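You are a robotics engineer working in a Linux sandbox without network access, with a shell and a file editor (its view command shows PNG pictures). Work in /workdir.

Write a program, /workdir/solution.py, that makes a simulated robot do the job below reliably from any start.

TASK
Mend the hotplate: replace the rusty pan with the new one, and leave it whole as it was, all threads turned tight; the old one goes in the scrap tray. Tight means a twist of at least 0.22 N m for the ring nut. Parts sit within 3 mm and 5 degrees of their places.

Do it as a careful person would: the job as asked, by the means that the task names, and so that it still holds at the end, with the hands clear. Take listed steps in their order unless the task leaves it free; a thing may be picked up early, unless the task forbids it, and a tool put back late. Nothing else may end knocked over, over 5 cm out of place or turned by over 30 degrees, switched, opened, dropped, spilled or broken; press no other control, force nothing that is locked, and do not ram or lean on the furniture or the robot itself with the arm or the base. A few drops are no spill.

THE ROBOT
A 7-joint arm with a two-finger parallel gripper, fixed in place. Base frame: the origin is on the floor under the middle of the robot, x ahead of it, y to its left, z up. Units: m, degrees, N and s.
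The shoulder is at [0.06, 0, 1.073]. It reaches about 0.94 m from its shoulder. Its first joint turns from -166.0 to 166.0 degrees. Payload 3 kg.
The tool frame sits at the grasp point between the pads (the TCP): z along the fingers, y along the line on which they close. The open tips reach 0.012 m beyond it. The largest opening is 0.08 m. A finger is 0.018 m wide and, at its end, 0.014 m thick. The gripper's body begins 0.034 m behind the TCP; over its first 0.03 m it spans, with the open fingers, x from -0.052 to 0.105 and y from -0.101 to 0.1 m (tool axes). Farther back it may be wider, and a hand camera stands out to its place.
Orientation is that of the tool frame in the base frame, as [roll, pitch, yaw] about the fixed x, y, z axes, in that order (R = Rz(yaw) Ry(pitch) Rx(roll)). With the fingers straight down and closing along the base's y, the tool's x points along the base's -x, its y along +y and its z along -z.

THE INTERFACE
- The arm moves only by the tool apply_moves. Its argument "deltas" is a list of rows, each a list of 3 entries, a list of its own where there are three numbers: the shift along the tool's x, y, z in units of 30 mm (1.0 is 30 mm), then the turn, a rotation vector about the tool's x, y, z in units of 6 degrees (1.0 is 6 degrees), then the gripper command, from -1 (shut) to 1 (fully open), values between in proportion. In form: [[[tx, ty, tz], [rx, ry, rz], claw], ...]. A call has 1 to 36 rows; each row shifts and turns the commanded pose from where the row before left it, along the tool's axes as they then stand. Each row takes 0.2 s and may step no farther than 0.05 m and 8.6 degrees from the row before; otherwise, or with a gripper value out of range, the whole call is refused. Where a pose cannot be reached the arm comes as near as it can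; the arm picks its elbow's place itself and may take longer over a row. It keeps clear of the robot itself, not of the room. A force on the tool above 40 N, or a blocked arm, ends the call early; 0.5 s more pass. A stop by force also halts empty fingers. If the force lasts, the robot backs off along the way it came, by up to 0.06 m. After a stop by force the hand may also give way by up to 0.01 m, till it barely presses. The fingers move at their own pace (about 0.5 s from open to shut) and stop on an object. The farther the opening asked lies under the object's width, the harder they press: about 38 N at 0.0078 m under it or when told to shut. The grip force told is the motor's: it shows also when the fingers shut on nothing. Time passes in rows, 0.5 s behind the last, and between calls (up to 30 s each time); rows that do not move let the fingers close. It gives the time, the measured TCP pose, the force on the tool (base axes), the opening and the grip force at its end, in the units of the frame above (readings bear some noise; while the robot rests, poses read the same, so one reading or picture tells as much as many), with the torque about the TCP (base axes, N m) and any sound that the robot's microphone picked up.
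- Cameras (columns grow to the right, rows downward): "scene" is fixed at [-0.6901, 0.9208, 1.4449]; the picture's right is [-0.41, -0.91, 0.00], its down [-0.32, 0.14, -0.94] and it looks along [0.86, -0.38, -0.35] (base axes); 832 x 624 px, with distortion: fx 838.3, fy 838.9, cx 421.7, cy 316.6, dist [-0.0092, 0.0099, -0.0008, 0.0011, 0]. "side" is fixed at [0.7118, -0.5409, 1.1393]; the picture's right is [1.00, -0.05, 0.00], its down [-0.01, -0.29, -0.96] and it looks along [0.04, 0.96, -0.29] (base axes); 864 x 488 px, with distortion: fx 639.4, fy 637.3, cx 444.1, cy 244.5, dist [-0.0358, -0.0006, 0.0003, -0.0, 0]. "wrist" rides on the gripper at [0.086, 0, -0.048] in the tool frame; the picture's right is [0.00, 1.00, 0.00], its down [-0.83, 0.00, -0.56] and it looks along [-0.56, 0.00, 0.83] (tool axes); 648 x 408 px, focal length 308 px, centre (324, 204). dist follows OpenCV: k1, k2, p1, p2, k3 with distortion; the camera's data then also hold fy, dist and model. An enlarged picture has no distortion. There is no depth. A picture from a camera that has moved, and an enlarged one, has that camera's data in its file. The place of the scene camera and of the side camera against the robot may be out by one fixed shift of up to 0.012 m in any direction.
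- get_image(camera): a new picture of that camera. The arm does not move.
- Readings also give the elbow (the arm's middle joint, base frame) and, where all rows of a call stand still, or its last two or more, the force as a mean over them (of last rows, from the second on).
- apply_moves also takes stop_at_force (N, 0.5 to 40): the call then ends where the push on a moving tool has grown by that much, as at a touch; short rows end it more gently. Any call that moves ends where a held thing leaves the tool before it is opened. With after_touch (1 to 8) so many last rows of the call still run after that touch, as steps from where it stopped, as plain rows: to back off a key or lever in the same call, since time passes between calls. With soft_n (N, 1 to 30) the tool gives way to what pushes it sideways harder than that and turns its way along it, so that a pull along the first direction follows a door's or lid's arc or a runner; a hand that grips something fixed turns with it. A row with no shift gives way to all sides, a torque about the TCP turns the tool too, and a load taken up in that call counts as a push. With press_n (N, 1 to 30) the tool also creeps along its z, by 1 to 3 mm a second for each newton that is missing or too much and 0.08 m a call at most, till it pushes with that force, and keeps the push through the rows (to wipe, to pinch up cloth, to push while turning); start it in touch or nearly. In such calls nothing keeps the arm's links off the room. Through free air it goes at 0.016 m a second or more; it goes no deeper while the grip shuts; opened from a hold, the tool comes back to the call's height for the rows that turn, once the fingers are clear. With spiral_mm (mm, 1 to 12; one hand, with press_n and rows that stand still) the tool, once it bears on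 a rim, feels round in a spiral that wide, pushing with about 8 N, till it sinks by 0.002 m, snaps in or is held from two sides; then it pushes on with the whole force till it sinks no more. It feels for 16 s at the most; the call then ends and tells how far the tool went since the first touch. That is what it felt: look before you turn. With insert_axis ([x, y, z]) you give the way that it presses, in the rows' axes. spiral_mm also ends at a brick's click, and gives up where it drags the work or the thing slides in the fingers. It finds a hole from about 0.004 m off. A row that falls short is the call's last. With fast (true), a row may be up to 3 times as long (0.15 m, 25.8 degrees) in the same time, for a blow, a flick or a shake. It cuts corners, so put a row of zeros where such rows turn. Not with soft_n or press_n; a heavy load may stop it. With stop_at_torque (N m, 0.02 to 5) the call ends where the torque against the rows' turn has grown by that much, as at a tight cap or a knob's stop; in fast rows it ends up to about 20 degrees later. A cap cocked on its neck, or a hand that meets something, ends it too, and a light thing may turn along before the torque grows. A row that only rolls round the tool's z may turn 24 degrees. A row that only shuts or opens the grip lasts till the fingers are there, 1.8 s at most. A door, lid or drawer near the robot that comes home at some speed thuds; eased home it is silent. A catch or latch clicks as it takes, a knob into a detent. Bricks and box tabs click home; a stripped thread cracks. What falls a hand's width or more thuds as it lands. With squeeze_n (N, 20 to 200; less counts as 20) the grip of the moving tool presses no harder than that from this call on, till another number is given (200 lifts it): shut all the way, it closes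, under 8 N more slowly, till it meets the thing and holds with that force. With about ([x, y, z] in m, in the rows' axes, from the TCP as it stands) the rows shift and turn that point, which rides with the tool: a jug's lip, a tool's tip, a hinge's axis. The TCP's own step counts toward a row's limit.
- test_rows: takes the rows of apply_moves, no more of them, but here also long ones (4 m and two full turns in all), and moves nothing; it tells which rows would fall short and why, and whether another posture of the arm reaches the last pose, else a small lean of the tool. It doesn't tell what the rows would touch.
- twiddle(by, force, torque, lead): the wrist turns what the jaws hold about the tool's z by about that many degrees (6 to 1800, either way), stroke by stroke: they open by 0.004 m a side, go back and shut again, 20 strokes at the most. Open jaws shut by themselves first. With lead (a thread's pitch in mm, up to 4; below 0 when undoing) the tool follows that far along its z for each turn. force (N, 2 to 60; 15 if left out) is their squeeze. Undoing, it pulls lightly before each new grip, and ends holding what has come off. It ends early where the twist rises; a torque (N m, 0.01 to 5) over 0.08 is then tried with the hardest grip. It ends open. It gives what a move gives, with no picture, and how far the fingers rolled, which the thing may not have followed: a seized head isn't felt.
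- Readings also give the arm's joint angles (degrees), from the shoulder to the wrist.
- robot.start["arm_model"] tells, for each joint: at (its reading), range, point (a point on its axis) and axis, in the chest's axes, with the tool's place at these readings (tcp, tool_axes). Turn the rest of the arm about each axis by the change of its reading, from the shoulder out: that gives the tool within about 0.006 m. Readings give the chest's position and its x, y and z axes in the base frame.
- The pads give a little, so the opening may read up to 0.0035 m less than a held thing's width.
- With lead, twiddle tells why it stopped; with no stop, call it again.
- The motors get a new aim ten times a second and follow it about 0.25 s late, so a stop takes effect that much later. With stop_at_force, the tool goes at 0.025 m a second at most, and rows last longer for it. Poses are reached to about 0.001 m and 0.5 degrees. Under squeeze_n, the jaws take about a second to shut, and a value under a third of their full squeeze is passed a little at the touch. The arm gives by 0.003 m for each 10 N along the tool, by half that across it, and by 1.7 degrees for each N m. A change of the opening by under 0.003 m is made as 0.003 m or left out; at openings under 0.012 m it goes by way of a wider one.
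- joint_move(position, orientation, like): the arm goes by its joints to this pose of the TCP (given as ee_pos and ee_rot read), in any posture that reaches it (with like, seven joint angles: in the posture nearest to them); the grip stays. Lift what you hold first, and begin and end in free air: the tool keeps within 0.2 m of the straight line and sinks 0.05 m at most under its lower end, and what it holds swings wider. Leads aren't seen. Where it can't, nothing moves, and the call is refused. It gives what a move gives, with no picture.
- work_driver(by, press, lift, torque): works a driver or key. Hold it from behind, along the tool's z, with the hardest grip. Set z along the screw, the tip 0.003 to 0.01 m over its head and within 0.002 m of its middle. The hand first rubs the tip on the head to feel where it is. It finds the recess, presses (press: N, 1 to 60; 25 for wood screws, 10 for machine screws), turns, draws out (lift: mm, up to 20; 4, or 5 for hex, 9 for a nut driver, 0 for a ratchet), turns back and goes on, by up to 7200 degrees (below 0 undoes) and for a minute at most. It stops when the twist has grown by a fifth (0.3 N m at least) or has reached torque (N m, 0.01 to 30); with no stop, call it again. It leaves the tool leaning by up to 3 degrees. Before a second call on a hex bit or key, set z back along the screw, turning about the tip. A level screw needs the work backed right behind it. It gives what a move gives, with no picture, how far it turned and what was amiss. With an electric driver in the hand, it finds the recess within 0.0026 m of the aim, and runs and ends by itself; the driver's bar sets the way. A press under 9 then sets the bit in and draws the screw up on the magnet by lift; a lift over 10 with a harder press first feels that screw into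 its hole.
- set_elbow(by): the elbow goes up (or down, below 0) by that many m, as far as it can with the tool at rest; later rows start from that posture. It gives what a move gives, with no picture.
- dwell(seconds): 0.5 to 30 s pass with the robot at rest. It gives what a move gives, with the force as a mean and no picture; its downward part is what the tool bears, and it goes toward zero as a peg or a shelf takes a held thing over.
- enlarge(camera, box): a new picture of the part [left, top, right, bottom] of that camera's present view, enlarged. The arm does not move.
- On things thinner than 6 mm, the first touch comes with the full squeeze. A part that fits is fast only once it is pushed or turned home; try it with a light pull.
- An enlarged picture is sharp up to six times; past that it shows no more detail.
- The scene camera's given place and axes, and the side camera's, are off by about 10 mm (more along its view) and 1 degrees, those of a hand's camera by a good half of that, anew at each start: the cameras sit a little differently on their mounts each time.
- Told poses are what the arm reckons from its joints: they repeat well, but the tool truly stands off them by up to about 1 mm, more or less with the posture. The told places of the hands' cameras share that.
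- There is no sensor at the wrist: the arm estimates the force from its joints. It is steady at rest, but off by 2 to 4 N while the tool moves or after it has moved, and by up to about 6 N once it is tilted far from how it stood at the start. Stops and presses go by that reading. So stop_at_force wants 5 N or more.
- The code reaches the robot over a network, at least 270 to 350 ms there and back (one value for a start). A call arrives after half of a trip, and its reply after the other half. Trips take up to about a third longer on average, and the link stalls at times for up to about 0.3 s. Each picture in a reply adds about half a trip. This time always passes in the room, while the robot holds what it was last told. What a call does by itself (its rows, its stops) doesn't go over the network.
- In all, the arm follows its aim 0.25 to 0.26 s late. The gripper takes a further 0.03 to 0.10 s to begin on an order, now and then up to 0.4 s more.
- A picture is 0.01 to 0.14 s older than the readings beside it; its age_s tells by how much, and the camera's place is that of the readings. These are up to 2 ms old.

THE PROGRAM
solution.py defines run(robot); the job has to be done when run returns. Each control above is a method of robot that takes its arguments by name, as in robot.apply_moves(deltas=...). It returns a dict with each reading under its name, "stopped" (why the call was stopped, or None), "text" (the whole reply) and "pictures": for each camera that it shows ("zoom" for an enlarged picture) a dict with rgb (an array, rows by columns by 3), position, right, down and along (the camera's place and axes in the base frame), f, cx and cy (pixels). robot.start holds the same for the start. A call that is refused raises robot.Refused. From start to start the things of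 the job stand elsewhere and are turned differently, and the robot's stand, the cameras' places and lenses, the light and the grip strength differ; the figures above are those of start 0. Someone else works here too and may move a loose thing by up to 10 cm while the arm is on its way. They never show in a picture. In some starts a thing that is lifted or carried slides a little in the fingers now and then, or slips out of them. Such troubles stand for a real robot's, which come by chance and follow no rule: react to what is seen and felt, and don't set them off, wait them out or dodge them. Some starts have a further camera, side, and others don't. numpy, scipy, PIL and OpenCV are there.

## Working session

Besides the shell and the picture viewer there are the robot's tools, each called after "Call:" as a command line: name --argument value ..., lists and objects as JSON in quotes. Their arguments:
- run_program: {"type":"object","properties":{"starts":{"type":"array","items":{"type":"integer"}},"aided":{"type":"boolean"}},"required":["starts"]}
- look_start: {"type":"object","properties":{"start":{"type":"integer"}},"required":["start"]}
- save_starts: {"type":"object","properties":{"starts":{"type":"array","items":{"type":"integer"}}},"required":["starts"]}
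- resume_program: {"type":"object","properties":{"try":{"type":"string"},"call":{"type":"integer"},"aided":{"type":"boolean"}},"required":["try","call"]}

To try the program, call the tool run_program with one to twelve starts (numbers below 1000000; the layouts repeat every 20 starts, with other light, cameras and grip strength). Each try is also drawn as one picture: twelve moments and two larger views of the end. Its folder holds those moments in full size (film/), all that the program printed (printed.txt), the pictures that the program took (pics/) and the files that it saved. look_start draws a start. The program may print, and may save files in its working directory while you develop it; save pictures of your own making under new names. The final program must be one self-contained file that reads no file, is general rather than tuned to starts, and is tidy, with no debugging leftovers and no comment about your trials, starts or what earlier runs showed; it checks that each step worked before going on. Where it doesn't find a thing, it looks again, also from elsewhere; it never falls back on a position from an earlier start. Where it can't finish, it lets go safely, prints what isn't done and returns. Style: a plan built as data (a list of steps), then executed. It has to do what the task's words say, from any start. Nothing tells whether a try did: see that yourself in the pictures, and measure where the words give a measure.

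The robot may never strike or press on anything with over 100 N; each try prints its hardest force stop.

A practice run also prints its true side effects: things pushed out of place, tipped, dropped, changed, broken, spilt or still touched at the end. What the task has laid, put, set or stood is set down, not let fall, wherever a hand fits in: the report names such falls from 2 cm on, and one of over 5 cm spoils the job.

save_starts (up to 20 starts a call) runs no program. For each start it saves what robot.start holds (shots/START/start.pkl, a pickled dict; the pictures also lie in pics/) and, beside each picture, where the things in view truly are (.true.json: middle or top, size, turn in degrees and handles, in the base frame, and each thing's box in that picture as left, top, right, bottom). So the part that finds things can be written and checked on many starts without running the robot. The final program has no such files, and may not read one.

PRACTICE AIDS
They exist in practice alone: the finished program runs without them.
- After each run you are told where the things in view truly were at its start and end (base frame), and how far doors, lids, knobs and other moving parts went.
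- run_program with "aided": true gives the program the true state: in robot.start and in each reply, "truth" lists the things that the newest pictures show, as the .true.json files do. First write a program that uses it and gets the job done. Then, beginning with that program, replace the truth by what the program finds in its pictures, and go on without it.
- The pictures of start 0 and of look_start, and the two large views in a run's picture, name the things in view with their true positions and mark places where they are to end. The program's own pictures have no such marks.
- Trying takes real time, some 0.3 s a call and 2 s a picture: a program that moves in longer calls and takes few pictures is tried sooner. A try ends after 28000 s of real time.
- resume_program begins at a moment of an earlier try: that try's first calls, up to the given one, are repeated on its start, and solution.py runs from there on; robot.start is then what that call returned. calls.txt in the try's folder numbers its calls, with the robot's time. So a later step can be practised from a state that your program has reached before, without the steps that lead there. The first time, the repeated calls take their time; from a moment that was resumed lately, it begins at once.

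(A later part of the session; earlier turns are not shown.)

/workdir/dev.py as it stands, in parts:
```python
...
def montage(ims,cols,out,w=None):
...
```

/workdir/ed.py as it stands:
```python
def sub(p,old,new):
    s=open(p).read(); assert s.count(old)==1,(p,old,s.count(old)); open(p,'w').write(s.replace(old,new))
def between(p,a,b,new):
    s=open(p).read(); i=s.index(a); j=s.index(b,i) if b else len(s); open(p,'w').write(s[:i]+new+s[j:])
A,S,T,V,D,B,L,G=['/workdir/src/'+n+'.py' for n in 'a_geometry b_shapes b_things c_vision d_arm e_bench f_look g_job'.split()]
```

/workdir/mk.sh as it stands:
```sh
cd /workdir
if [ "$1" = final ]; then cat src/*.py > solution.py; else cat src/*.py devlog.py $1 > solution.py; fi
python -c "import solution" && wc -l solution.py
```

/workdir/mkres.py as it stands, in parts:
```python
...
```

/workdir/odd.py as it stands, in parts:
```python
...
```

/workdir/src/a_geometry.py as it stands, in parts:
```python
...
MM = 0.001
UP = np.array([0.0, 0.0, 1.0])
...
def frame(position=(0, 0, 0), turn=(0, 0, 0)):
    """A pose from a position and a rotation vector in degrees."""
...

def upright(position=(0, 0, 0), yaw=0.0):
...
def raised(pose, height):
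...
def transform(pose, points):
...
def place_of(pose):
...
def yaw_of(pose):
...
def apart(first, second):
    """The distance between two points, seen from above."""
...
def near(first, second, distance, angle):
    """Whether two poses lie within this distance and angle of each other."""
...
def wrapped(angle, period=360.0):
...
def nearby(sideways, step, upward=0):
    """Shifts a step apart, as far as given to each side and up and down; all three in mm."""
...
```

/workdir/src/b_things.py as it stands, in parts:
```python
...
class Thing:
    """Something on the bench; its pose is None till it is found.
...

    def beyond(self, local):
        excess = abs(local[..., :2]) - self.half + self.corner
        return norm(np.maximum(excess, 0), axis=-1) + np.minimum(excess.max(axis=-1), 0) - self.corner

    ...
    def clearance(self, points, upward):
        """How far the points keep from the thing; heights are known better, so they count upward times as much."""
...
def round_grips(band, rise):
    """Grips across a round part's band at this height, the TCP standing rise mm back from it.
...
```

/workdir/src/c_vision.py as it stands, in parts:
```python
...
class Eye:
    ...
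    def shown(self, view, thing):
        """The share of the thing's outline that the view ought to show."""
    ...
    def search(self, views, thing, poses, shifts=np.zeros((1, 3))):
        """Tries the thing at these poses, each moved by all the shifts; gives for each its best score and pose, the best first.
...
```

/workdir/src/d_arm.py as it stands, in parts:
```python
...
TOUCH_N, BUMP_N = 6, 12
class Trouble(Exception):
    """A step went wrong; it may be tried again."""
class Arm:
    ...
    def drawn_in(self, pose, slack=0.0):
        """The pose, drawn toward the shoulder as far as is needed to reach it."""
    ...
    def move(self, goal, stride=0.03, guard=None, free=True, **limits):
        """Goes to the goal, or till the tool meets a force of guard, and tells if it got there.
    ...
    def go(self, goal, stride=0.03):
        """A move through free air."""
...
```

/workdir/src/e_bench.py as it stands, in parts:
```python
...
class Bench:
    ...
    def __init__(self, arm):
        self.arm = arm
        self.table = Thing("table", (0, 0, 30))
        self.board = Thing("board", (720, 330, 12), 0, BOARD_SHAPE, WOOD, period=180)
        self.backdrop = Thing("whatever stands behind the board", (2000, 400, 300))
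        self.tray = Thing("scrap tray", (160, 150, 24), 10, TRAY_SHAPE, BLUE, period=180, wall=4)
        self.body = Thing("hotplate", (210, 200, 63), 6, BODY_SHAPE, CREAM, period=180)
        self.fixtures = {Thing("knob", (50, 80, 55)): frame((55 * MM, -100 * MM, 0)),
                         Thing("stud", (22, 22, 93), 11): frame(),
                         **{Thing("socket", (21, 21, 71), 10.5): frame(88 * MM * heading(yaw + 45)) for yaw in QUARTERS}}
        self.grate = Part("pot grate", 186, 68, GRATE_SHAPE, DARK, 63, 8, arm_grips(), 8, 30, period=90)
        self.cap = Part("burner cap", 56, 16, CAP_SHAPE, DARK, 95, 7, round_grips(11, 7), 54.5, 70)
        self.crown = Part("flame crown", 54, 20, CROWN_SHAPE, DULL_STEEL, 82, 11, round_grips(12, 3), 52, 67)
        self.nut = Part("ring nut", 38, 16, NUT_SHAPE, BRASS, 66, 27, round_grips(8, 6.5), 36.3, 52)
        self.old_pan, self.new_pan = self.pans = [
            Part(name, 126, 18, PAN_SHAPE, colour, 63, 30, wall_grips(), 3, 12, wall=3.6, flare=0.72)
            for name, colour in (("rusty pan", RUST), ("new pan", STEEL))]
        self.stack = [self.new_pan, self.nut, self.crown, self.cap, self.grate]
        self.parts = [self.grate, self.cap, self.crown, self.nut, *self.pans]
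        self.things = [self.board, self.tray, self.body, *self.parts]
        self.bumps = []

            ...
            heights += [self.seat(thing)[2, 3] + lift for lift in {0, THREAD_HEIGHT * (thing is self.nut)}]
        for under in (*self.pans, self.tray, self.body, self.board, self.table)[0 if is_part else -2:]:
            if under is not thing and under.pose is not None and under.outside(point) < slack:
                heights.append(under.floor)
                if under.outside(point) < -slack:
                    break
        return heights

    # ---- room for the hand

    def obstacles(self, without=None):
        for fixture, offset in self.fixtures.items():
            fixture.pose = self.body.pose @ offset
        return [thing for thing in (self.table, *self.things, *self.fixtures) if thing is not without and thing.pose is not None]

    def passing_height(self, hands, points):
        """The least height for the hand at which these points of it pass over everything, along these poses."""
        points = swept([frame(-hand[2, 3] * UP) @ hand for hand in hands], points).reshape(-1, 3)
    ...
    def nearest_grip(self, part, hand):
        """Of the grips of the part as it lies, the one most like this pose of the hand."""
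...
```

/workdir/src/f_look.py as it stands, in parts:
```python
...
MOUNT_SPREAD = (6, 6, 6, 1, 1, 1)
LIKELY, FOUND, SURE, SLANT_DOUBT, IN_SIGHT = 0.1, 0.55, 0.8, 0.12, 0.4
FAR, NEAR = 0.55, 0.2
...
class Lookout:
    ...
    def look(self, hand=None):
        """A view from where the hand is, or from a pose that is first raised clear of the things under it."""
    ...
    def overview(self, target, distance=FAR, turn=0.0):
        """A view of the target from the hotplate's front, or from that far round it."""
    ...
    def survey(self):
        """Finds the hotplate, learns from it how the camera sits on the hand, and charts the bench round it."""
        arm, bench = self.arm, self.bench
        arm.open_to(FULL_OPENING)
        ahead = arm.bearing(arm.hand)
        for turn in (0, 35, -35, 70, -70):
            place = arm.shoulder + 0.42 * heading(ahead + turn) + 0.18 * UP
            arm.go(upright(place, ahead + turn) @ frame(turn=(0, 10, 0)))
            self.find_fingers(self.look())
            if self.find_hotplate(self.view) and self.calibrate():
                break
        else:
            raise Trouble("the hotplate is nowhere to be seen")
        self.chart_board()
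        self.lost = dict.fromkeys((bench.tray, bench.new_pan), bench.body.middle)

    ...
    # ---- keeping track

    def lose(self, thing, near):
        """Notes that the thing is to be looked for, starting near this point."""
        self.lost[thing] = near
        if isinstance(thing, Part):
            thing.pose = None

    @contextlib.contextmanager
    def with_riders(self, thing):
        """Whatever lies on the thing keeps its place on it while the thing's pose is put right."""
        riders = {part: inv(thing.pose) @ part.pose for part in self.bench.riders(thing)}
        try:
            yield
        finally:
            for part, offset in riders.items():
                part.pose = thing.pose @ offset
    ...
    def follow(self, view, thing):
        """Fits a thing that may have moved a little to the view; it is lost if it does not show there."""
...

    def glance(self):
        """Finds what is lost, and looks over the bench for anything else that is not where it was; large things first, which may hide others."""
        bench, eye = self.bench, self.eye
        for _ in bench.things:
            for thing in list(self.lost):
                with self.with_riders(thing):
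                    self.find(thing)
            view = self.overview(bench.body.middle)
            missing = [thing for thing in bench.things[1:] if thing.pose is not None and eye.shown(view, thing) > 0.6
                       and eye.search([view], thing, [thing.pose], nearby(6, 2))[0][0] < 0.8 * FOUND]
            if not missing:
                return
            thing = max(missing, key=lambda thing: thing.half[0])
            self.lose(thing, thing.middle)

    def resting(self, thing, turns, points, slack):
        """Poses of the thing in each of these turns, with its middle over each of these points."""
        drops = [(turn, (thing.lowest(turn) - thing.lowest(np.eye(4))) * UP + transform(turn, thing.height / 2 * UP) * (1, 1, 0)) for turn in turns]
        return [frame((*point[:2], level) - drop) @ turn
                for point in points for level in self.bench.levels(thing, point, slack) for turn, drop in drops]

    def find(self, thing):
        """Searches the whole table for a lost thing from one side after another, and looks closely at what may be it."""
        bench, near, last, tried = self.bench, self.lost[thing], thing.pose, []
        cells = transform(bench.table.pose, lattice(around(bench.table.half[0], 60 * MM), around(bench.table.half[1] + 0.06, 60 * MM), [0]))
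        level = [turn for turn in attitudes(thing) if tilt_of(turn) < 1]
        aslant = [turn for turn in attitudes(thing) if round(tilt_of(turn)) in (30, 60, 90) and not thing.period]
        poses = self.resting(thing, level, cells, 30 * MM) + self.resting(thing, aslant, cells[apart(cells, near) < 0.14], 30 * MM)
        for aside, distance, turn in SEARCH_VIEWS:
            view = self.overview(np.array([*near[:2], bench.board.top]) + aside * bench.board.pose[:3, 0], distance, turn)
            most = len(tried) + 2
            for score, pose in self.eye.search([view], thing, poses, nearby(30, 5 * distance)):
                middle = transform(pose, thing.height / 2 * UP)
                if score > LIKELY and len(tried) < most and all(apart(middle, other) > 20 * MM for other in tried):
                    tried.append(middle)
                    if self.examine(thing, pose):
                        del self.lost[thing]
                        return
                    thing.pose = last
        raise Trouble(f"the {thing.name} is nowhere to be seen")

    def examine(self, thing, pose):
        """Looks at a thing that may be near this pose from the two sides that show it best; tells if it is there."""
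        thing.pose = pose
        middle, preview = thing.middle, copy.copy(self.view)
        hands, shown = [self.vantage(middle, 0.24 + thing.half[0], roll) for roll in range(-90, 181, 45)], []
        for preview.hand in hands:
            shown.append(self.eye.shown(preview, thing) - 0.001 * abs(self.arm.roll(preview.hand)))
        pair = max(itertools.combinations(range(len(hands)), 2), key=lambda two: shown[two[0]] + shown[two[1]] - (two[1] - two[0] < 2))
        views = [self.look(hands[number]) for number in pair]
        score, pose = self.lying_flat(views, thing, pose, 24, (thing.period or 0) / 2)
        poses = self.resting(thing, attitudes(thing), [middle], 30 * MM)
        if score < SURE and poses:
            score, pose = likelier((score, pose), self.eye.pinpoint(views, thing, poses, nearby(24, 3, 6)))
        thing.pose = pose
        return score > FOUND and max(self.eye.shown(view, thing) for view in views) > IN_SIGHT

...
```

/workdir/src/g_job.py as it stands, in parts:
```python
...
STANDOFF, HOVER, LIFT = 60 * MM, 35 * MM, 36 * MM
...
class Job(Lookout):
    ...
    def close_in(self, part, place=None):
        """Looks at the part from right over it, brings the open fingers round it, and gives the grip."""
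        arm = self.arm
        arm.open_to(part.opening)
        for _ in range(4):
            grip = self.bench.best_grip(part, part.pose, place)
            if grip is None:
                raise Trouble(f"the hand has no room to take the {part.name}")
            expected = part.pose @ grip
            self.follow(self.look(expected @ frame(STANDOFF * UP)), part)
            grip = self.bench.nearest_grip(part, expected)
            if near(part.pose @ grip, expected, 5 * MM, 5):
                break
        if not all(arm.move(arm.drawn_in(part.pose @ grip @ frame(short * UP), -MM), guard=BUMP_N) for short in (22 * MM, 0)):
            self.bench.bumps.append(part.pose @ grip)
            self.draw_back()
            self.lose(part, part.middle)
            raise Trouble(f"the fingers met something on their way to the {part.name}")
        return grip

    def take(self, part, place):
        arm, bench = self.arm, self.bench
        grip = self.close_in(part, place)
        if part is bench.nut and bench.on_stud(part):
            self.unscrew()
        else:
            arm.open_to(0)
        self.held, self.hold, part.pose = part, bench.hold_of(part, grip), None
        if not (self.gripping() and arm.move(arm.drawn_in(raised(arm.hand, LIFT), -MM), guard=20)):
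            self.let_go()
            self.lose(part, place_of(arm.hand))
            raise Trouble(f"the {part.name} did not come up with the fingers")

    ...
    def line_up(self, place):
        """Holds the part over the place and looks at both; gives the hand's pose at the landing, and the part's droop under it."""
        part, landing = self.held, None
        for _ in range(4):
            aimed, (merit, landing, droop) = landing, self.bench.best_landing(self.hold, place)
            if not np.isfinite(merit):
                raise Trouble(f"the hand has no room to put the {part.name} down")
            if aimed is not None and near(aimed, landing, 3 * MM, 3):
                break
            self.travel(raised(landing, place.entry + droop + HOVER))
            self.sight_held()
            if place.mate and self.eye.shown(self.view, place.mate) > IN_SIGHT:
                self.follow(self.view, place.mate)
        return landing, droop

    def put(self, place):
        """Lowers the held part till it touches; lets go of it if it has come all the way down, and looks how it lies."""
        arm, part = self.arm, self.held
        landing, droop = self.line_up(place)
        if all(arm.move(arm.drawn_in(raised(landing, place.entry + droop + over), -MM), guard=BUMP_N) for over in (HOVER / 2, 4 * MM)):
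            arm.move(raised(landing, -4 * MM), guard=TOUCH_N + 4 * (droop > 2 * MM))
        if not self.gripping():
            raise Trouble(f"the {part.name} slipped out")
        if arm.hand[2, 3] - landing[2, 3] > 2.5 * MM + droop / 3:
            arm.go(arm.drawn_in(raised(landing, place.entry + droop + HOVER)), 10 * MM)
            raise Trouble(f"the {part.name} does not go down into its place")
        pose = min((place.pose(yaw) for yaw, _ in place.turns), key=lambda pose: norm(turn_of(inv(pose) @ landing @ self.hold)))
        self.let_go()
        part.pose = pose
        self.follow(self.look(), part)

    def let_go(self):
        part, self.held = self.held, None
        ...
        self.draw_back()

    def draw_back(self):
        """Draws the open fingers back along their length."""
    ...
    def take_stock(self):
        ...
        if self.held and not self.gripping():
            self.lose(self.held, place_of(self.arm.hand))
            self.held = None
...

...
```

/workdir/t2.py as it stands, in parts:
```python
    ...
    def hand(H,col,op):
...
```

```bash
cd /workdir; export OMP_NUM_THREADS=1 OPENBLAS_NUM_THREADS=1; python - <<'E'
from ed import *
between(L,'    def glance(self):','    def resting','''    def misses(self, view, within=np.inf):
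        """Tells if a thing this near the hand does not show where it was. The largest, which may hide others, is then lost."""
        eye = self.eye
        missing = [thing for thing in self.bench.things[1:]
                   if thing.pose is not None and apart(thing.middle, place_of(view.hand)) < within and eye.shown(view, thing) > 0.6
                   and eye.search([view], thing, [thing.pose], nearby(6, 1.5))[0][0] < GONE]
        if missing:
            thing = max(missing, key=lambda thing: thing.half[0])
            self.lose(thing, thing.middle)
        return bool(missing)

    def mind_neighbours(self):
        if self.misses(self.view, 0.2):
            raise Trouble("something near the hand has been moved")

    def glance(self):
        """Finds what is lost, and looks over the bench for anything else that is not where it was."""
        for _ in self.bench.things:
            for thing in list(self.lost):
                with self.with_riders(thing):
                    self.find(thing)
            if not self.misses(self.overview(self.bench.body.middle)):
                return

''')
sub(L,'LIKELY, FOUND, SURE, SLANT_DOUBT, IN_SIGHT = 0.1, 0.55, 0.8, 0.12, 0.4','LIKELY, GONE, FOUND, SURE, SLANT_DOUBT, IN_SIGHT = 0.1, 0.44, 0.55, 0.8, 0.12, 0.4')
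sub(G,'''            grip = self.bench.nearest_grip(part, expected)
''','''            self.mind_neighbours()
            grip = self.bench.nearest_grip(part, expected)
''')
sub(G,'''                self.follow(self.view, place.mate)
''','''                self.follow(self.view, place.mate)
            self.mind_neighbours()
''')
E
python t12.py | head -9; python mkres.py 026_7 78
```

```text
 none 0.0s
 grip lean 72 z 10.0 tilt 24 roll 179 merit 3.7 | landing merit -3.9 tilt 24 part tilt 48 droop 0.0  0.2s
 grip lean 0 z 18.0 tilt 0 roll -4 merit 25.9 | landing merit 23.5 tilt 0 part tilt 0 droop 0.0  0.1s
 none 0.0s
 grip lean 0 z 15.0 tilt 0 roll -4 merit 25.9 | landing merit 23.5 tilt 0 part tilt 0 droop 0.0  0.1s
 none 0.0s
 grip lean 12 z 17.9 tilt 12 roll -62 merit -5.9 | landing merit 18.9 tilt 12 part tilt 0 droop 0.0  0.1s
 grip lean 12 z 17.9 tilt 12 roll 118 merit -7.0 | landing merit 18.9 tilt 12 part tilt 0 droop 0.0  0.1s
 grip lean 0 z 14.5 tilt 0 roll 73 merit -30.2 | landing merit 18.5 tilt 0 part tilt 0 droop 0.0  0.1s
1502 solution.py
resume 026_start7 call 423
```

Call:
resume_program --try "026_start7" --call 423 --aided true

```text
start 7: the program ran to its end; ended at 1291 s after 163 calls; force stops 1, the hardest at 40 N; side effects: hob rusty was dropped, not set down; picture: runs/028_start7/film.png
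truly, at the start (base frame, m): hotplate middle [0.608, 0.281, 0.793], turned -46.0 degrees; new pan middle [0.74, 0.157, 0.756], turned -46.0 degrees; flame crown middle [0.608, 0.282, 0.839], turned -46.0 degrees; burner cap middle [0.608, 0.282, 0.85], turned -46.0 degrees; pot grate middle [0.608, 0.282, 0.844], turned -46.0 degrees; ring nut middle [0.608, 0.282, 0.821], turned -46.0 degrees; rusty pan middle [0.608, 0.282, 0.819], turned -46.0 degrees
truly, at the end (base frame, m): hotplate middle [0.607, 0.281, 0.793], turned -46.0 degrees; new pan middle [0.607, 0.282, 0.819], turned -135.0 degrees; flame crown middle [0.608, 0.282, 0.839], turned 92.0 degrees; burner cap middle [0.608, 0.283, 0.85], turned -35.0 degrees; pot grate middle [0.608, 0.281, 0.844], turned -46.0 degrees; ring nut middle [0.608, 0.282, 0.821], turned -175.0 degrees; rusty pan middle [0.445, 0.445, 0.76], turned 13.0 degrees; scrap tray top [0.445, 0.45, 0.751], turned -42.0 degrees
The hotplate is mended.
```

```bash
cd /workdir; sed 's/  */ /g' runs/028_start7/log.txt | cut -c1-140 | head -34; python mkres.py 026_5 98
```

```text
 902.7 v1 glance tray 0.91/1.00 hotplate 0.92/0.98 grate 0.94/0.96 cap 0.98/1.00 crown 0.91/1.00 nut 0.85/1.00 pan 0.91/1.00 pan 0.93/0.94
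 902.7 STEP[428] fit ring nut
 918.1 slanted 0.94 at [411.7 334.1 766.6] tilt 90.1 ERR [0.7 0.1 0.6]
 918.1 v2 follow ring nut score 0.94 shown 0.95 at [411.7 334.1 766.6] tilt 90.1 ERR [0.7 0.1 0.6]
 923.0 gripped at tilt 25 roll 178 off [ 0.3 -0.3 0.4]
 926.4 taken gap 36.5 force 44.3
 945.0 v3 held ring nut True score 0.95 shown 0.92 at [738.7 156. 799. ] tilt 53.3 ERR [-0.3 -0. 1. ] changed [-0.8 -0.1 -1.2] 5.0
 951.0 v4 held ring nut True score 0.96 shown 0.88 at [740.3 154.6 799.9] tilt 46.6 ERR [ 0.3 -0.4 -0.1] changed [ 0.8 0.1 -0.8] 1.5
 956.0 v5 held ring nut True score 0.94 shown 0.90 at [740.6 154.5 801.9] tilt 47.6 ERR [-0.4 -0.5 0.9] changed [-0.8 -0. 0.8] 0.3
 956.0 lined up tilt 27 roll -57 droop 0.0
 961.2 let go, off [ 0.5 -0.6 1.1]
 966.4 v6 follow ring nut score 0.94 shown 1.00 at [747.3 147.9 754.6] tilt 0.0 ERR [ 0.3 -1.1 -0.4]
 976.0 v7 glance tray 0.91/1.00 hotplate 0.93/0.98 grate 0.95/0.96 cap 0.98/1.00 crown 0.91/1.00 nut 0.92/1.00 pan 0.90/1.00 pan 0.93/0.94
 976.0 STEP[466] fit ring nut
 984.8 v8 follow ring nut score 0.95 shown 1.00 at [747.1 148.3 754.7] tilt 0.0 ERR [ 0.1 -0.7 -0.3]
 989.4 gripped at tilt 0 roll 124 off [-0.5 0.6 -0.1]
 993.3 taken gap 36.5 force 44.4
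1001.5 v9 held ring nut True score 0.95 shown 0.87 at [608.3 282.2 883.1] tilt 0.2 ERR [0.3 0.2 0.1] changed [-0.5 0. -0. ] 0.0
1001.5 v9 follow hotplate score 0.91 shown 0.73 at [608.5 281.7 778.5] tilt 0.0 ERR [ 0.5 0.7 -14.5]
1001.5 lined up tilt 0 roll 1 droop 0.0
1007.7 let go, off [-0. 0.1 -0.1]
1013.0 v10 follow hotplate score 0.90 shown 0.80 at [608.4 281.7 778.5] tilt 0.0 ERR [ 0.4 0.7 -14.5]
1013.0 v10 follow ring nut score 0.84 shown 0.81 at [608.2 281.6 825.5] tilt 0.0 ERR [ 0.2 -0.4 0.5]
1019.8 v11 glance tray 0.92/1.00 hotplate 0.91/0.97 grate 0.94/0.96 cap 0.98/1.00 crown 0.92/1.00 nut 0.93/0.82 pan 0.91/1.00 pan 0.94/0.89
1019.8 STEP[491] tighten ring nut
1026.2 v12 follow hotplate score 0.88 shown 0.81 at [608.5 281.8 778.4] tilt 0.0 ERR [ 0.5 0.8 -14.6]
1026.2 v12 follow ring nut score 0.84 shown 0.81 at [608.3 281.8 825.5] tilt 0.0 ERR [ 0.3 -0.2 0.5]
1031.1 gripped at tilt 0 roll 2 off [-0.3 0.5 -0.1]
1084.4 twiddle 720.0 None [-0.09, -0.15, -0.08] [0.6074, 0.2814, 0.8292]
1121.8 stop[499] twiddle the twist at the wrist rose to the torque asked for [0.2 0.9 0.7] gap 0.0557
1121.8 twiddle 365.0 the twist at the wrist rose to the torque asked for [0.12, 0.14, 0.13] [0.608, 0.2818, 0.8277]
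1128.6 twiddle 45.0 None [-0.05, -0.11, 0.1] [0.6085, 0.2817, 0.8285]
1136.4 twiddle 45.0 None [0.02, 0.1, 0.24] [0.6086, 0.2812, 0.8288]
1148.7 stop[502] twiddle the twist at the wrist rose to the torque asked for [-0.1 0.6 0.3] gap 0.0554
1502 solution.py
resume 026_start5 call 526
```

Call:
resume_program --try "026_start5" --call 525 --aided true

```text
start 5: the program ran to its end; ended at 1627 s after 240 calls; force stops 0; side effects: hob rusty was dropped, not set down; picture: runs/029_start5/film.png
truly, at the start (base frame, m): hotplate middle [0.656, 0.342, 0.793], turned -48.0 degrees; new pan middle [0.77, 0.177, 0.756], turned 130.0 degrees; flame crown middle [0.657, 0.343, 0.839], turned -48.0 degrees; burner cap middle [0.657, 0.343, 0.85], turned -48.0 degrees; pot grate middle [0.657, 0.343, 0.844], turned -48.0 degrees; ring nut middle [0.657, 0.343, 0.821], turned -48.0 degrees; rusty pan middle [0.657, 0.343, 0.819], turned -48.0 degrees; scrap tray top [0.528, 0.527, 0.751], turned -47.0 degrees
truly, at the end (base frame, m): hotplate middle [0.655, 0.342, 0.793], turned -48.0 degrees; new pan middle [0.656, 0.344, 0.819], turned 40.0 degrees; flame crown middle [0.656, 0.343, 0.839], turned -54.0 degrees; burner cap middle [0.655, 0.344, 0.85], turned 29.0 degrees; pot grate middle [0.655, 0.343, 0.844], turned -48.0 degrees; ring nut middle [0.656, 0.343, 0.821], turned -23.0 degrees; rusty pan middle [0.53, 0.52, 0.76], turned 13.0 degrees; scrap tray top [0.53, 0.522, 0.751], turned -47.0 degrees
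Trouble: the fingers met something on their way to the ring nut.
Trouble: the fingers met something on their way to the ring nut.
Trouble: the fingers met something on their way to the ring nut.
Trouble: the fingers met something on their way to the ring nut.
Trouble: the fingers met something on their way to the ring nut.
The hotplate is mended.
```

```bash
cd /workdir; sed 's/  */ /g' runs/029_start5/log.txt | grep -v glance | cut -c1-140 | head -42; python - <<'E'
from dev import *
ims=[cv2.imread('runs/029_start5/v%03d.png'%n) for n in (2,3,7,8)]
montage(ims,2,'/tmp/a.png')
E
```

```text
1101.9 v3 examine ring nut True flat 0.93 at [631. 357.6 821.3] tilt 0.0 ERR [-0. -0.4 0.3] cpu 1
1106.8 STEP[540] fit ring nut
1114.0 v5 follow hotplate score 0.88 shown 0.69 at [656.8 343. 779. ] tilt 0.0 ERR [ 0.8 1. -14. ]
1114.0 v5 follow ring nut score 0.91 shown 0.86 at [631.2 357.2 822. ] tilt 0.0 ERR [ 0.2 -0.8 1. ]
1121.7 v5 LOSE ring nut
1121.7 TROUBLE in close_in the fingers met something on their way to the ring nut
1144.4 v8 examine ring nut True flat 0.93 at [629.4 358.7 821.4] tilt 0.0 ERR [ 0.4 -0.3 0.4] cpu 1
1149.3 STEP[562] fit ring nut
1156.9 v10 follow hotplate score 0.90 shown 0.80 at [657. 342.9 779. ] tilt 0.0 ERR [ 1. 0.9 -14. ]
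1156.9 v10 follow ring nut score 0.93 shown 0.96 at [629.1 359. 822. ] tilt 0.0 ERR [0.1 0. 1. ]
1164.6 v10 LOSE ring nut
1164.6 TROUBLE in close_in the fingers met something on their way to the ring nut
1187.8 v13 examine ring nut True flat 0.93 at [629.4 358.3 821.3] tilt 0.0 ERR [0.4 0.3 0.3] cpu 1
1192.7 STEP[584] fit ring nut
1200.6 v15 follow hotplate score 0.90 shown 0.61 at [656.6 342.9 779.1] tilt 0.0 ERR [ 0.6 0.9 -13.9]
1200.6 v15 follow ring nut score 0.93 shown 0.87 at [629.6 358. 822.2] tilt 0.0 ERR [ 0.6 -0. 1.2]
1208.4 v15 LOSE ring nut
1208.4 TROUBLE in close_in the fingers met something on their way to the ring nut
1232.6 v18 examine ring nut True flat 0.94 at [630.3 358.2 821.3] tilt 0.0 ERR [0.3 0.2 0.3] cpu 1
1237.4 STEP[606] fit ring nut
1244.1 v20 follow hotplate score 0.93 shown 0.79 at [657.1 342.8 779. ] tilt 0.0 ERR [ 1.1 0.8 -14. ]
1244.1 v20 follow ring nut score 0.91 shown 1.00 at [630.3 358.3 821.9] tilt 0.0 ERR [0.3 0.3 0.9]
1251.9 v20 LOSE ring nut
1251.9 TROUBLE in close_in the fingers met something on their way to the ring nut
1274.3 v23 examine ring nut True flat 0.93 at [630.9 359.2 821.9] tilt 0.0 ERR [-0.1 0.2 0.9] cpu 1
1279.2 STEP[628] fit ring nut
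1289.4 v25 follow hotplate score 0.90 shown 0.68 at [656.9 342.7 779. ] tilt 0.0 ERR [ 0.9 0.7 -14. ]
1289.4 v25 follow ring nut score 0.94 shown 0.88 at [631.9 359.1 821.9] tilt 0.0 ERR [0.9 0.1 0.9]
1297.2 v25 LOSE ring nut
1297.2 TROUBLE in close_in the fingers met something on their way to the ring nut
1323.7 v28 examine ring nut True flat 0.93 at [631.3 359.3 822. ] tilt 0.0 ERR [-0.7 0.3 1. ] cpu 1
1328.6 STEP[650] fit ring nut
1336.1 v30 follow hotplate score 0.89 shown 0.82 at [657. 343.1 779.1] tilt 0.0 ERR [ 1. 1.1 -13.9]
1336.1 v30 follow ring nut score 0.92 shown 1.00 at [631.4 359.3 822.1] tilt 0.0 ERR [-0.6 0.3 1.1]
1341.0 gripped at tilt 12 roll -62 off [ 1.4 -0.8 1.2]
1344.8 taken gap 36.5 force 35.9
1350.3 v31 held ring nut True score 0.94 shown 0.82 at [656.1 342.6 881.6] tilt 1.6 ERR [ 0.1 0.6 -0.4] changed [ 0.1 -0.1 -1.5] 1.8
1350.3 v31 follow hotplate score 0.93 shown 0.72 at [656.8 342.9 778.8] tilt 0.0 ERR [ 0.8 0.9 -14.2]
1350.3 lined up tilt 14 roll -3 droop 0.0
1356.4 let go, off [-0. 0. -0.]
1361.8 v32 follow hotplate score 0.91 shown 0.85 at [657. 343.2 779.1] tilt 0.0 ERR [ 1. 1.2 -13.9]
1361.8 v32 follow ring nut score 0.96 shown 0.80 at [657. 343. 826.2] tilt 0.0 ERR [0. 0. 1.2]
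```

View /tmp/a.png

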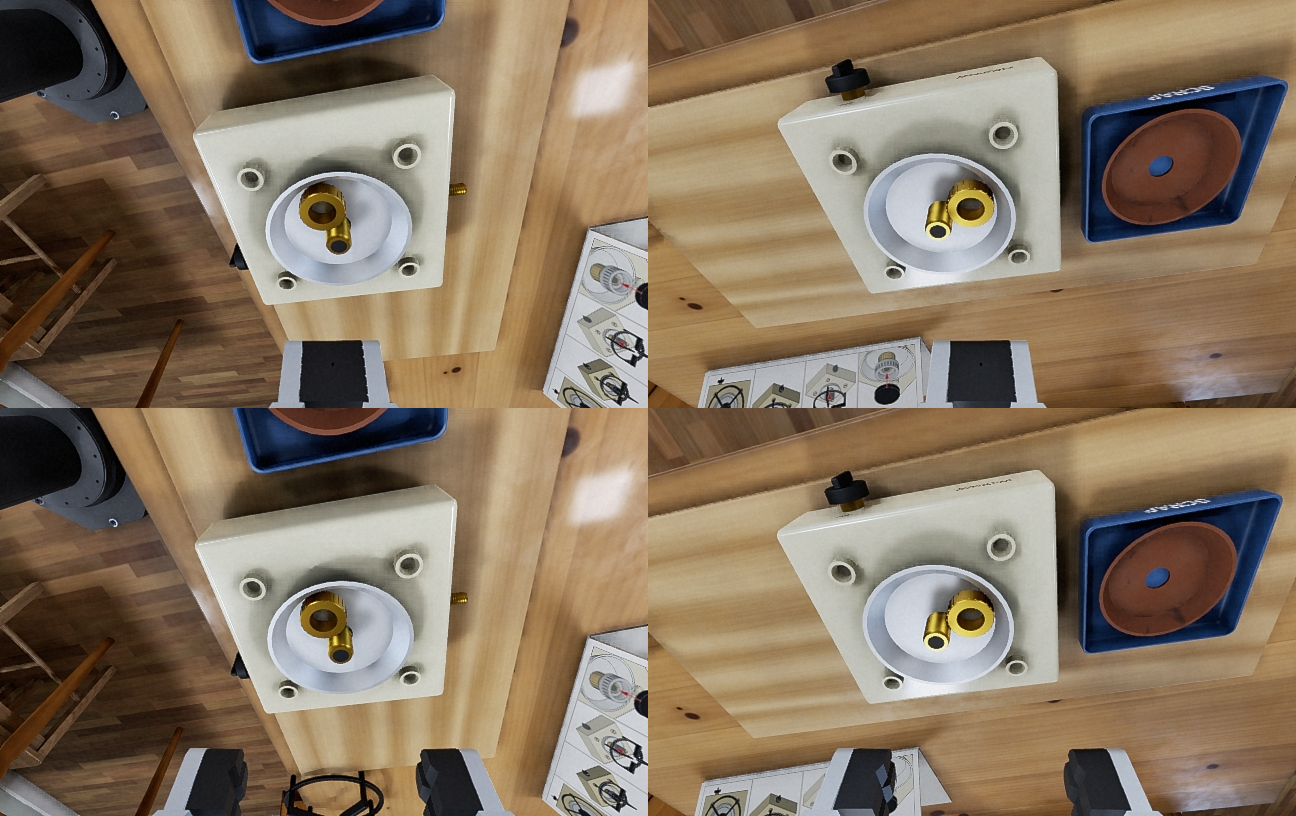

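```bash
cd /workdir; python - <<'E'
from ed import *
sub(B,"round_grips(8, 6.5), 36.3, 52)","round_grips(8, 6.5), 36.3, 48)")
between(G,"        if not all(arm.move(arm.drawn_in(part.pose @ grip @ frame(short","    def take(",'''        goal = part.pose @ grip
        if all(arm.move(arm.drawn_in(goal @ frame(short * UP), -MM), guard=BUMP_N) for short in (22 * MM, 0)):
            return grip
        if near(arm.hand, goal, 4 * MM, 5):
            arm.move(arm.hand @ frame(MM * UP))
            return grip
        self.bench.bumps.append(goal)
        self.draw_back()
        self.lose(part, part.middle)
        raise Trouble(f"the fingers met something on their way to the {part.name}")

''')
E
python mkres.py 026_5 98
```

```text
1506 solution.py
resume 026_start5 call 526
```

Call:
resume_program --try "026_start5" --call 525 --aided true

```text
start 5: the program ran to its end; ended at 1515 s after 179 calls; force stops 0; side effects: hob rusty was dropped, not set down; picture: runs/030_start5/film.png
truly, at the start (base frame, m): hotplate middle [0.656, 0.342, 0.793], turned -48.0 degrees; new pan middle [0.77, 0.177, 0.756], turned 130.0 degrees; flame crown middle [0.657, 0.343, 0.839], turned -48.0 degrees; burner cap middle [0.657, 0.343, 0.85], turned -48.0 degrees; pot grate middle [0.657, 0.343, 0.844], turned -48.0 degrees; ring nut middle [0.657, 0.343, 0.821], turned -48.0 degrees; rusty pan middle [0.657, 0.343, 0.819], turned -48.0 degrees; scrap tray top [0.528, 0.527, 0.751], turned -47.0 degrees
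truly, at the end (base frame, m): hotplate middle [0.655, 0.342, 0.793], turned -48.0 degrees; new pan middle [0.656, 0.343, 0.819], turned 44.0 degrees; flame crown middle [0.656, 0.343, 0.839], turned -51.0 degrees; burner cap middle [0.656, 0.343, 0.85], turned 17.0 degrees; pot grate middle [0.657, 0.344, 0.844], turned -48.0 degrees; ring nut middle [0.656, 0.343, 0.821], turned -20.0 degrees; rusty pan middle [0.53, 0.52, 0.76], turned 13.0 degrees; scrap tray top [0.53, 0.522, 0.751], turned -47.0 degrees
Trouble: the arm was stopped on its way.
Trouble: the arm was stopped on its way.
The hotplate is mended.
```

```bash
cd /workdir; sed 's/  */ /g' runs/030_start5/log.txt | grep -v glance | cut -c1-140 | head -12; python mkres.py 026_3 81
```

```text
1101.6 v3 examine ring nut True flat 0.93 at [630.9 357.8 821.4] tilt 0.0 ERR [-0.1 -0.2 0.4] cpu 1
1106.5 STEP[540] fit ring nut
1114.3 v5 follow hotplate score 0.90 shown 0.84 at [656.9 342.7 779.3] tilt 0.0 ERR [ 0.9 0.7 -13.7]
1114.3 v5 follow ring nut score 0.94 shown 1.00 at [630.7 357.5 822.3] tilt 0.0 ERR [-0.3 -0.5 1.3]
1119.0 gripped at tilt 12 roll -61 off [-0.2 0.5 0. ]
1122.9 taken gap 36.8 force 36.1
1128.3 v6 held ring nut True score 0.95 shown 0.78 at [657. 342.5 883.1] tilt 0.5 ERR [0. 0.5 0.1] changed [ 0.9 0. -0.7] 0.5
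1128.3 v6 follow hotplate score 0.93 shown 0.74 at [656.7 343. 779.1] tilt 0.0 ERR [ 0.7 1. -13.9]
1128.3 lined up tilt 12 roll -3 droop 0.0
1134.5 let go, off [-0.1 -0.2 -0.1]
1139.8 v7 follow hotplate score 0.89 shown 0.83 at [657. 342.6 779. ] tilt 0.0 ERR [ 1. 0.6 -14. ]
1139.8 v7 follow ring nut score 0.96 shown 0.79 at [656.9 342.5 826.2] tilt 0.0 ERR [-0.1 -0.5 1.2]
1506 solution.py
resume 026_start3 call 466
```

```bash
cd /workdir; LIM=20 python odd.py 030
```

```text
== 030_start5
1101.6 v3 examine ring nut True flat 0.93 at [630.9 357.8 821.4] tilt 0.0 ERR [-0.1 -0.2 0.4] cpu 1
1351.1 stop[618] apply_moves stopped in row 4: the held thing left the tool; the [-0.2 0.6 0.2] gap 0.0
1351.1 TROUBLE in line_up the arm was stopped on its way
1352.4 v16 LOSE burner cap
1371.4 v19 examine burner cap True flat 0.97 at [337.8 634.5 743.2] tilt 0.0 ERR [-0.2 0.5 0.2] cpu 0
1396.6 stop[641] apply_moves stopped in row 5: the held thing left the tool; the [-0.8 0.3 0.3] gap 0.0
1396.6 TROUBLE in line_up the arm was stopped on its way
1397.9 v21 LOSE burner cap
1417.1 v24 examine burner cap True flat 0.96 at [387.1 630.3 743.4] tilt 0.0 ERR [0.1 0.3 0.4] cpu 0
1514.9 END cpu 19 pictures 33
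```

Call:
resume_program --try "026_start3" --call 466 --aided true

```text
start 3: the program ran to its end; ended at 2088 s after 465 calls; force stops 0; side effects: none; picture: runs/031_start3/film.png
truly, at the start (base frame, m): hotplate middle [0.503, 0.362, 0.793], turned -52.0 degrees; new pan middle [0.675, 0.257, 0.756], turned -44.0 degrees; flame crown middle [0.504, 0.362, 0.839], turned -52.0 degrees; burner cap middle [0.504, 0.362, 0.85], turned -52.0 degrees; pot grate middle [0.504, 0.362, 0.844], turned -52.0 degrees; ring nut middle [0.504, 0.362, 0.821], turned -52.0 degrees; rusty pan middle [0.504, 0.362, 0.819], turned -52.0 degrees; maple pastry board middle [0.538, 0.396, 0.741], turned -44.0 degrees
truly, at the end (base frame, m): hotplate middle [0.503, 0.361, 0.793], turned -51.0 degrees; new pan middle [0.504, 0.362, 0.819], turned -50.0 degrees; flame crown middle [0.503, 0.362, 0.839], turned -7.0 degrees; burner cap middle [0.503, 0.362, 0.85], turned -109.0 degrees; pot grate middle [0.504, 0.362, 0.844], turned -141.0 degrees; ring nut middle [0.503, 0.362, 0.821], turned -24.0 degrees; rusty pan middle [0.373, 0.544, 0.76], turned -88.0 degrees; scrap tray top [0.374, 0.542, 0.751], turned -44.0 degrees
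Trouble: the burner cap is not where it should be.
Trouble: the burner cap is not where it should be.
Trouble: the burner cap is not where it should be.
Trouble: the burner cap is not where it should be.
Trouble: something near the hand has been moved.
Trouble: the flame crown is nowhere to be seen.
The hotplate is mended.
```

```bash
cd /workdir; sed 's/  */ /g' runs/031_start3/log.txt | grep -v glance | cut -c1-140 | head -40
```

```text
1083.2 slanted 0.66 at [649.1 144.9 750.4] tilt 2.1 ERR [ 171.1 -245.1 -88.6]
1083.2 v3 examine flame crown True flat 0.57 at [644.7 147.3 756.4] tilt 0.0 ERR [ 166.7 -242.7 -82.6] cpu 3
1091.1 STEP[480] set_aside burner cap
1101.4 slanted 0.28 at [646.5 142.4 752.1] tilt 9.2 ERR [-3.5 -1.6 -2.9]
1101.4 v5 LOSE burner cap
1101.4 TROUBLE in follow the burner cap is not where it should be
1123.3 v8 examine burner cap True flat 0.97 at [648.8 145.3 754.3] tilt 0.0 ERR [-1.2 1.3 -0.7] cpu 0
1130.0 STEP[499] set_aside burner cap
1139.9 slanted 0.29 at [645.7 142.7 754. ] tilt 9.1 ERR [-4.3 -1.3 -1. ]
1139.9 v10 LOSE burner cap
1139.9 TROUBLE in follow the burner cap is not where it should be
1162.9 v13 examine burner cap True flat 0.98 at [648.6 145.4 754.3] tilt 0.0 ERR [-1.4 1.4 -0.7] cpu 0
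1169.3 STEP[518] set_aside burner cap
1179.0 slanted 0.30 at [645.6 142.5 752.5] tilt 3.8 ERR [-4.4 -1.5 -2.5]
1179.0 v15 LOSE burner cap
1179.0 TROUBLE in follow the burner cap is not where it should be
1200.7 v18 examine burner cap True flat 0.97 at [648.9 145.3 754.3] tilt 0.0 ERR [-1.1 1.3 -0.7] cpu 0
1208.5 STEP[537] set_aside burner cap
1218.4 slanted 0.38 at [647.7 145.2 756.3] tilt 3.6 ERR [-2.3 1.2 1.3]
1218.4 v20 LOSE burner cap
1218.4 TROUBLE in follow the burner cap is not where it should be
1239.9 v23 examine burner cap True flat 0.98 at [648.9 145.5 754.3] tilt 0.0 ERR [-1.1 1.5 -0.7] cpu 0
1246.7 STEP[556] set_aside burner cap
1256.8 slanted 0.75 at [653.7 142.6 750.1] tilt 6.5 ERR [ 3.7 -1.4 -4.9]
1256.8 v25 follow burner cap score 0.75 shown 0.29 at [653.7 142.6 750.1] tilt 6.5 ERR [ 3.7 -1.4 -4.9]
1256.8 v25 LOSE flame crown
1256.8 TROUBLE in close_in something near the hand has been moved
1278.1 slanted 0.63 at [649.1 145.2 750.7] tilt 3.4 ERR [ 171.1 -244.8 -88.3]
1278.1 v28 examine flame crown False flat 0.50 at [649.1 145.2 750.7] tilt 3.4 ERR [ 171.1 -244.8 -88.3] cpu 2
1294.2 slanted 0.71 at [484.6 248.5 759.7] tilt 51.5 ERR [ 6.6 -141.5 -79.3]
1294.2 v30 examine flame crown False flat 0.45 at [484.6 248.5 759.7] tilt 51.5 ERR [ 6.6 -141.5 -79.3] cpu 3
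1325.2 slanted 0.73 at [538.9 265.5 779.3] tilt 95.6 ERR [ 60.9 -124.5 -59.7]
1325.2 v33 examine flame crown False flat 0.15 at [538.9 265.5 779.3] tilt 95.6 ERR [ 60.9 -124.5 -59.7] cpu 2
1341.5 slanted 0.20 at [583.3 37.3 747.5] tilt 68.9 ERR [ 105.3 -352.7 -91.5]
1341.5 v35 examine flame crown False flat 0.09 at [578.9 20.2 744.4] tilt 0.0 ERR [ 100.9 -369.8 -94.6] cpu 2
1363.8 slanted 0.26 at [888.2 -54.7 765.9] tilt 89.0 ERR [ 410.2 -444.7 -73.1]
1363.8 v38 examine flame crown False flat 0.06 at [888.2 -54.7 765.9] tilt 89.0 ERR [ 410.2 -444.7 -73.1] cpu 2
1383.6 slanted 0.75 at [649.8 144.1 749. ] tilt 14.3 ERR [ 171.8 -245.9 -90. ]
1383.6 v40 examine flame crown True flat 0.58 at [649.8 144.1 749. ] tilt 14.3 ERR [ 171.8 -245.9 -90. ] cpu 3
1391.1 STEP[613] set_aside burner cap
```

```bash
cd /workdir; export OMP_NUM_THREADS=1 OPENBLAS_NUM_THREADS=1; python - <<'E'
from ed import *
sub(B,'''    # ---- room for the hand
''','''    def crowded_out(self, thing, pose):
        """Whether a small part cannot be at this pose, since something else is there."""
        points = transform(pose, thing.height * np.outer((0.25, 0.5, 0.75), UP))
        return thing in self.small_parts and any(
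            np.sum(other.clearance(points, 1) < -MM) > 1 for other in self.obstacles(thing) if other not in (self.grate, self.stud))

    # ---- room for the hand
''')
sub(B,'''        self.fixtures = {Thing("knob", (50, 80, 55)): frame((55 * MM, -100 * MM, 0)),
                         Thing("stud", (22, 22, 93), 11): frame(),
''','''        self.stud = Thing("stud", (22, 22, 93), 11)
        self.fixtures = {self.stud: frame(), Thing("knob", (50, 80, 55)): frame((55 * MM, -100 * MM, 0)),
''')
sub(B,'''        self.parts = [self.grate, self.cap, self.crown, self.nut, *self.pans]
''','''        self.small_parts = [self.cap, self.crown, self.nut]
        self.parts = [self.grate, *self.small_parts, *self.pans]
''')
between(L,'''            most = len(tried) + 2''','''    def examine''','''            found = [(score, transform(pose, thing.height / 2 * UP), pose)
                     for score, pose in self.eye.search([view], thing, poses, nearby(30, 5 * distance)) if score > LIKELY]
            most = len(tried) + 2
            for _, middle, pose in sorted(found, key=lambda one: 0.5 * apart(one[1], near) - one[0]):
                if len(tried) < most and all(apart(middle, other) > 20 * MM for other in tried) and not bench.crowded_out(thing, pose):
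                    tried.append(middle)
                    if self.examine(thing, pose):
                        del self.lost[thing]
                        return
                    thing.pose = last
        raise Trouble(f"the {thing.name} is nowhere to be seen")

''')
sub(L,"return score > FOUND and max(self.eye.shown(view, thing) for view in views) > IN_SIGHT","return score > FOUND and not self.bench.crowded_out(thing, pose)")
E
python mkres.py 026_3 81
```

```text
1514 solution.py
resume 026_start3 call 466
```

Call:
resume_program --try "026_start3" --call 466 --aided true

```text
start 3: the program ran to its end; ended at 1314 s after 131 calls; force stops 0; side effects: none; picture: runs/032_start3/film.png
truly, at the start (base frame, m): hotplate middle [0.503, 0.362, 0.793], turned -52.0 degrees; new pan middle [0.675, 0.257, 0.756], turned -44.0 degrees; flame crown middle [0.504, 0.362, 0.839], turned -52.0 degrees; burner cap middle [0.504, 0.362, 0.85], turned -52.0 degrees; pot grate middle [0.504, 0.362, 0.844], turned -52.0 degrees; ring nut middle [0.504, 0.362, 0.821], turned -52.0 degrees; rusty pan middle [0.504, 0.362, 0.819], turned -52.0 degrees; maple pastry board middle [0.538, 0.396, 0.741], turned -44.0 degrees
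truly, at the end (base frame, m): hotplate middle [0.503, 0.361, 0.793], turned -51.0 degrees; new pan middle [0.504, 0.362, 0.819], turned -50.0 degrees; flame crown middle [0.504, 0.362, 0.839], turned -35.0 degrees; burner cap middle [0.504, 0.362, 0.85], turned -125.0 degrees; pot grate middle [0.503, 0.362, 0.844], turned -141.0 degrees; ring nut middle [0.503, 0.362, 0.821], turned -24.0 degrees; rusty pan middle [0.373, 0.544, 0.76], turned -88.0 degrees; scrap tray top [0.374, 0.542, 0.751], turned -44.0 degrees
Trouble: the flame crown does not go down into its place.
The hotplate is mended.
```

```bash
cd /workdir; sed 's/  */ /g' runs/032_start3/log.txt | grep -v glance | cut -c1-140 | head -24; sed 's/  */ /g' runs/031_start3/log.txt | grep -v glance | cut -c1-140 | grep -A12 'STEP.*pot grate' | tail -12
```

```text
1085.7 slanted 0.89 at [476.7 390.3 837.7] tilt 89.7 ERR [-1.3 0.3 -1.3]
1085.7 v3 examine flame crown True flat 0.59 at [476.7 390.3 837.7] tilt 89.7 ERR [-1.3 0.3 -1.3] cpu 5
1095.6 STEP[480] fit flame crown
1107.8 v5 follow hotplate score 0.87 shown 0.44 at [502.8 361.5 778.3] tilt 0.0 ERR [ -0.2 0.5 -14.7]
1107.8 slanted 0.92 at [477.3 389.9 838.7] tilt 88.6 ERR [-0.7 -0.1 -0.3]
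1107.8 v5 follow flame crown score 0.92 shown 0.82 at [477.3 389.9 838.7] tilt 88.6 ERR [-0.7 -0.1 -0.3]
1113.1 gripped at tilt 41 roll -90 off [-2.3 2.5 3.3]
1117.1 taken gap 52.1 force 34.5
1125.0 v6 held flame crown True score 0.95 shown 0.72 at [636.1 228.9 795. ] tilt 25.1 ERR [0.1 0.9 1. ] changed [-1.2 -0.1 -3. ] 1.1
1128.4 v7 held flame crown True score 0.95 shown 0.70 at [637.9 226.6 797.3] tilt 23.8 ERR [-0.1 0.6 1.3] changed [-0.1 0. -0. ] 0.4
1128.4 lined up tilt 25 roll -66 droop 0.0
1135.2 TROUBLE in put the flame crown does not go down into its place
1145.1 STEP[505] fit flame crown
1156.1 v9 held flame crown True score 0.95 shown 0.72 at [637.3 225.7 797.8] tilt 24.6 ERR [0.3 0.7 1.8] changed [ 0.2 -0. -0. ] 0.7
1156.1 lined up tilt 25 roll -65 droop 0.0
1161.5 let go, off [-0.4 -0.1 2.5]
1166.9 v10 follow flame crown score 0.94 shown 1.00 at [639.1 225. 756.7] tilt 0.0 ERR [ 0.1 0. -0.3]
1176.5 STEP[522] fit flame crown
1185.9 v12 follow flame crown score 0.92 shown 1.00 at [638.4 225.6 756.9] tilt 0.0 ERR [-0.6 0.6 -0.1]
1191.0 gripped at tilt 0 roll 114 off [-0.5 0.5 -0.4]
1194.5 taken gap 52.1 force 34.7
1200.6 v13 held flame crown True score 0.87 shown 0.62 at [502.8 361.4 885.8] tilt 0.3 ERR [-1.2 0.4 -0.2] changed [-0.1 0. 0.8] 0.1
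1200.6 v13 follow hotplate score 0.87 shown 0.57 at [502.5 362.2 778.5] tilt 0.0 ERR [ -0.5 1.2 -14.5]
1200.6 lined up tilt 0 roll 74 droop 0.0
2036.5 STEP[906] fit pot grate
2045.0 v111 follow pot grate score 0.92 shown 0.99 at [825.2 22.6 769.2] tilt 0.0 ERR [ 0.2 -0.4 0.2]
2049.9 gripped at tilt 0 roll -1 off [-0.1 0.4 -0.4]
2053.4 taken gap 8.0 force 34.7
2062.1 v112 held pot grate True score 0.91 shown 0.63 at [502.9 362.1 887.2] tilt 0.1 ERR [-0.1 0.1 0.2] changed [-0.4 -0. 0.3] 0.1
2062.1 v112 follow hotplate score 0.90 shown 0.54 at [502.9 361.6 778.3] tilt 0.0 ERR [ -0.1 0.6 -14.7]
2062.1 lined up tilt 0 roll -48 droop 0.0
2068.1 let go, off [ 0.2 -0.2 0.1]
2073.4 v113 follow hotplate score 0.84 shown 0.44 at [503.1 361.5 778.4] tilt 0.0 ERR [ 0.1 0.5 -14.6]
2073.4 v113 follow pot grate score 0.92 shown 0.95 at [503.2 361.4 844. ] tilt 0.0 ERR [-0.8 -0.6 -0. ]
2087.4 END cpu 151 pictures 114
```

```bash
cd /workdir; export OMP_NUM_THREADS=1 OPENBLAS_NUM_THREADS=1; python - <<'E'
from ed import *
sub(T,'''    def beyond(self, local):''','''    def turned_like(self, pose, other):
        """Of the poses in which the thing looks as it does in this one, the one most like the other."""
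        yaw = yaw_of(inv(pose) @ other)
        return pose @ upright(yaw=yaw - wrapped(yaw, self.period) if self.period else yaw)

    def beyond(self, local):''')
between(L,'    def lose(self','    @contextlib','''    def lose(self, thing, pose):
        """Notes that the thing is to be looked for, and the pose in which it was last known."""
        self.lost[thing] = pose
        if isinstance(thing, Part):
            thing.pose = None

''')
s=open(L).read(); s=s.replace('self.lose(thing, thing.middle)','self.lose(thing, thing.pose)'); open(L,'w').write(s)
sub(L,"(bench.tray, bench.new_pan), bench.body.middle)","(bench.tray, bench.new_pan), bench.body.pose)")
sub(L,"self.bench, self.lost[thing], thing.pose, []","self.bench, place_of(self.lost[thing]), thing.pose, []")
sub(L,'''                        del self.lost[thing]
''','''                        thing.pose = thing.turned_like(thing.pose, self.lost.pop(thing))
''')
sub(G,"self.lose(part, part.middle)","self.lose(part, part.pose)")
sub(G,"self.lose(part, place_of(arm.hand))","self.lose(part, arm.hand @ self.hold)")
sub(G,"self.lose(self.held, place_of(self.arm.hand))","self.lose(self.held, self.arm.hand @ self.hold)")
between(G,"        if arm.hand[2, 3] - landing[2, 3] >","    def let_go",'''        if arm.hand[2, 3] - landing[2, 3] > (2.5 if place.mate else 6) * MM + droop / 3:
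            arm.go(arm.drawn_in(raised(landing, place.entry + droop + HOVER)), 10 * MM)
            raise Trouble(f"the {part.name} does not go down into its place")
        self.let_go()
        part.pose = part.turned_like(place.pose(), landing @ self.hold)
        self.follow(self.look(), part)

''')
E
grep -n 'self.lose(' src/*; ./mk.sh
```

```text
src/f_look.py:232:            self.lose(thing, thing.pose)
src/f_look.py:245:            self.lose(thing, thing.pose)
src/g_job.py:40:        self.lose(part, part.pose)
src/g_job.py:53:            self.lose(part, arm.hand @ self.hold)
src/g_job.py:177:            self.lose(self.held, self.arm.hand @ self.hold)
1507 solution.py
```

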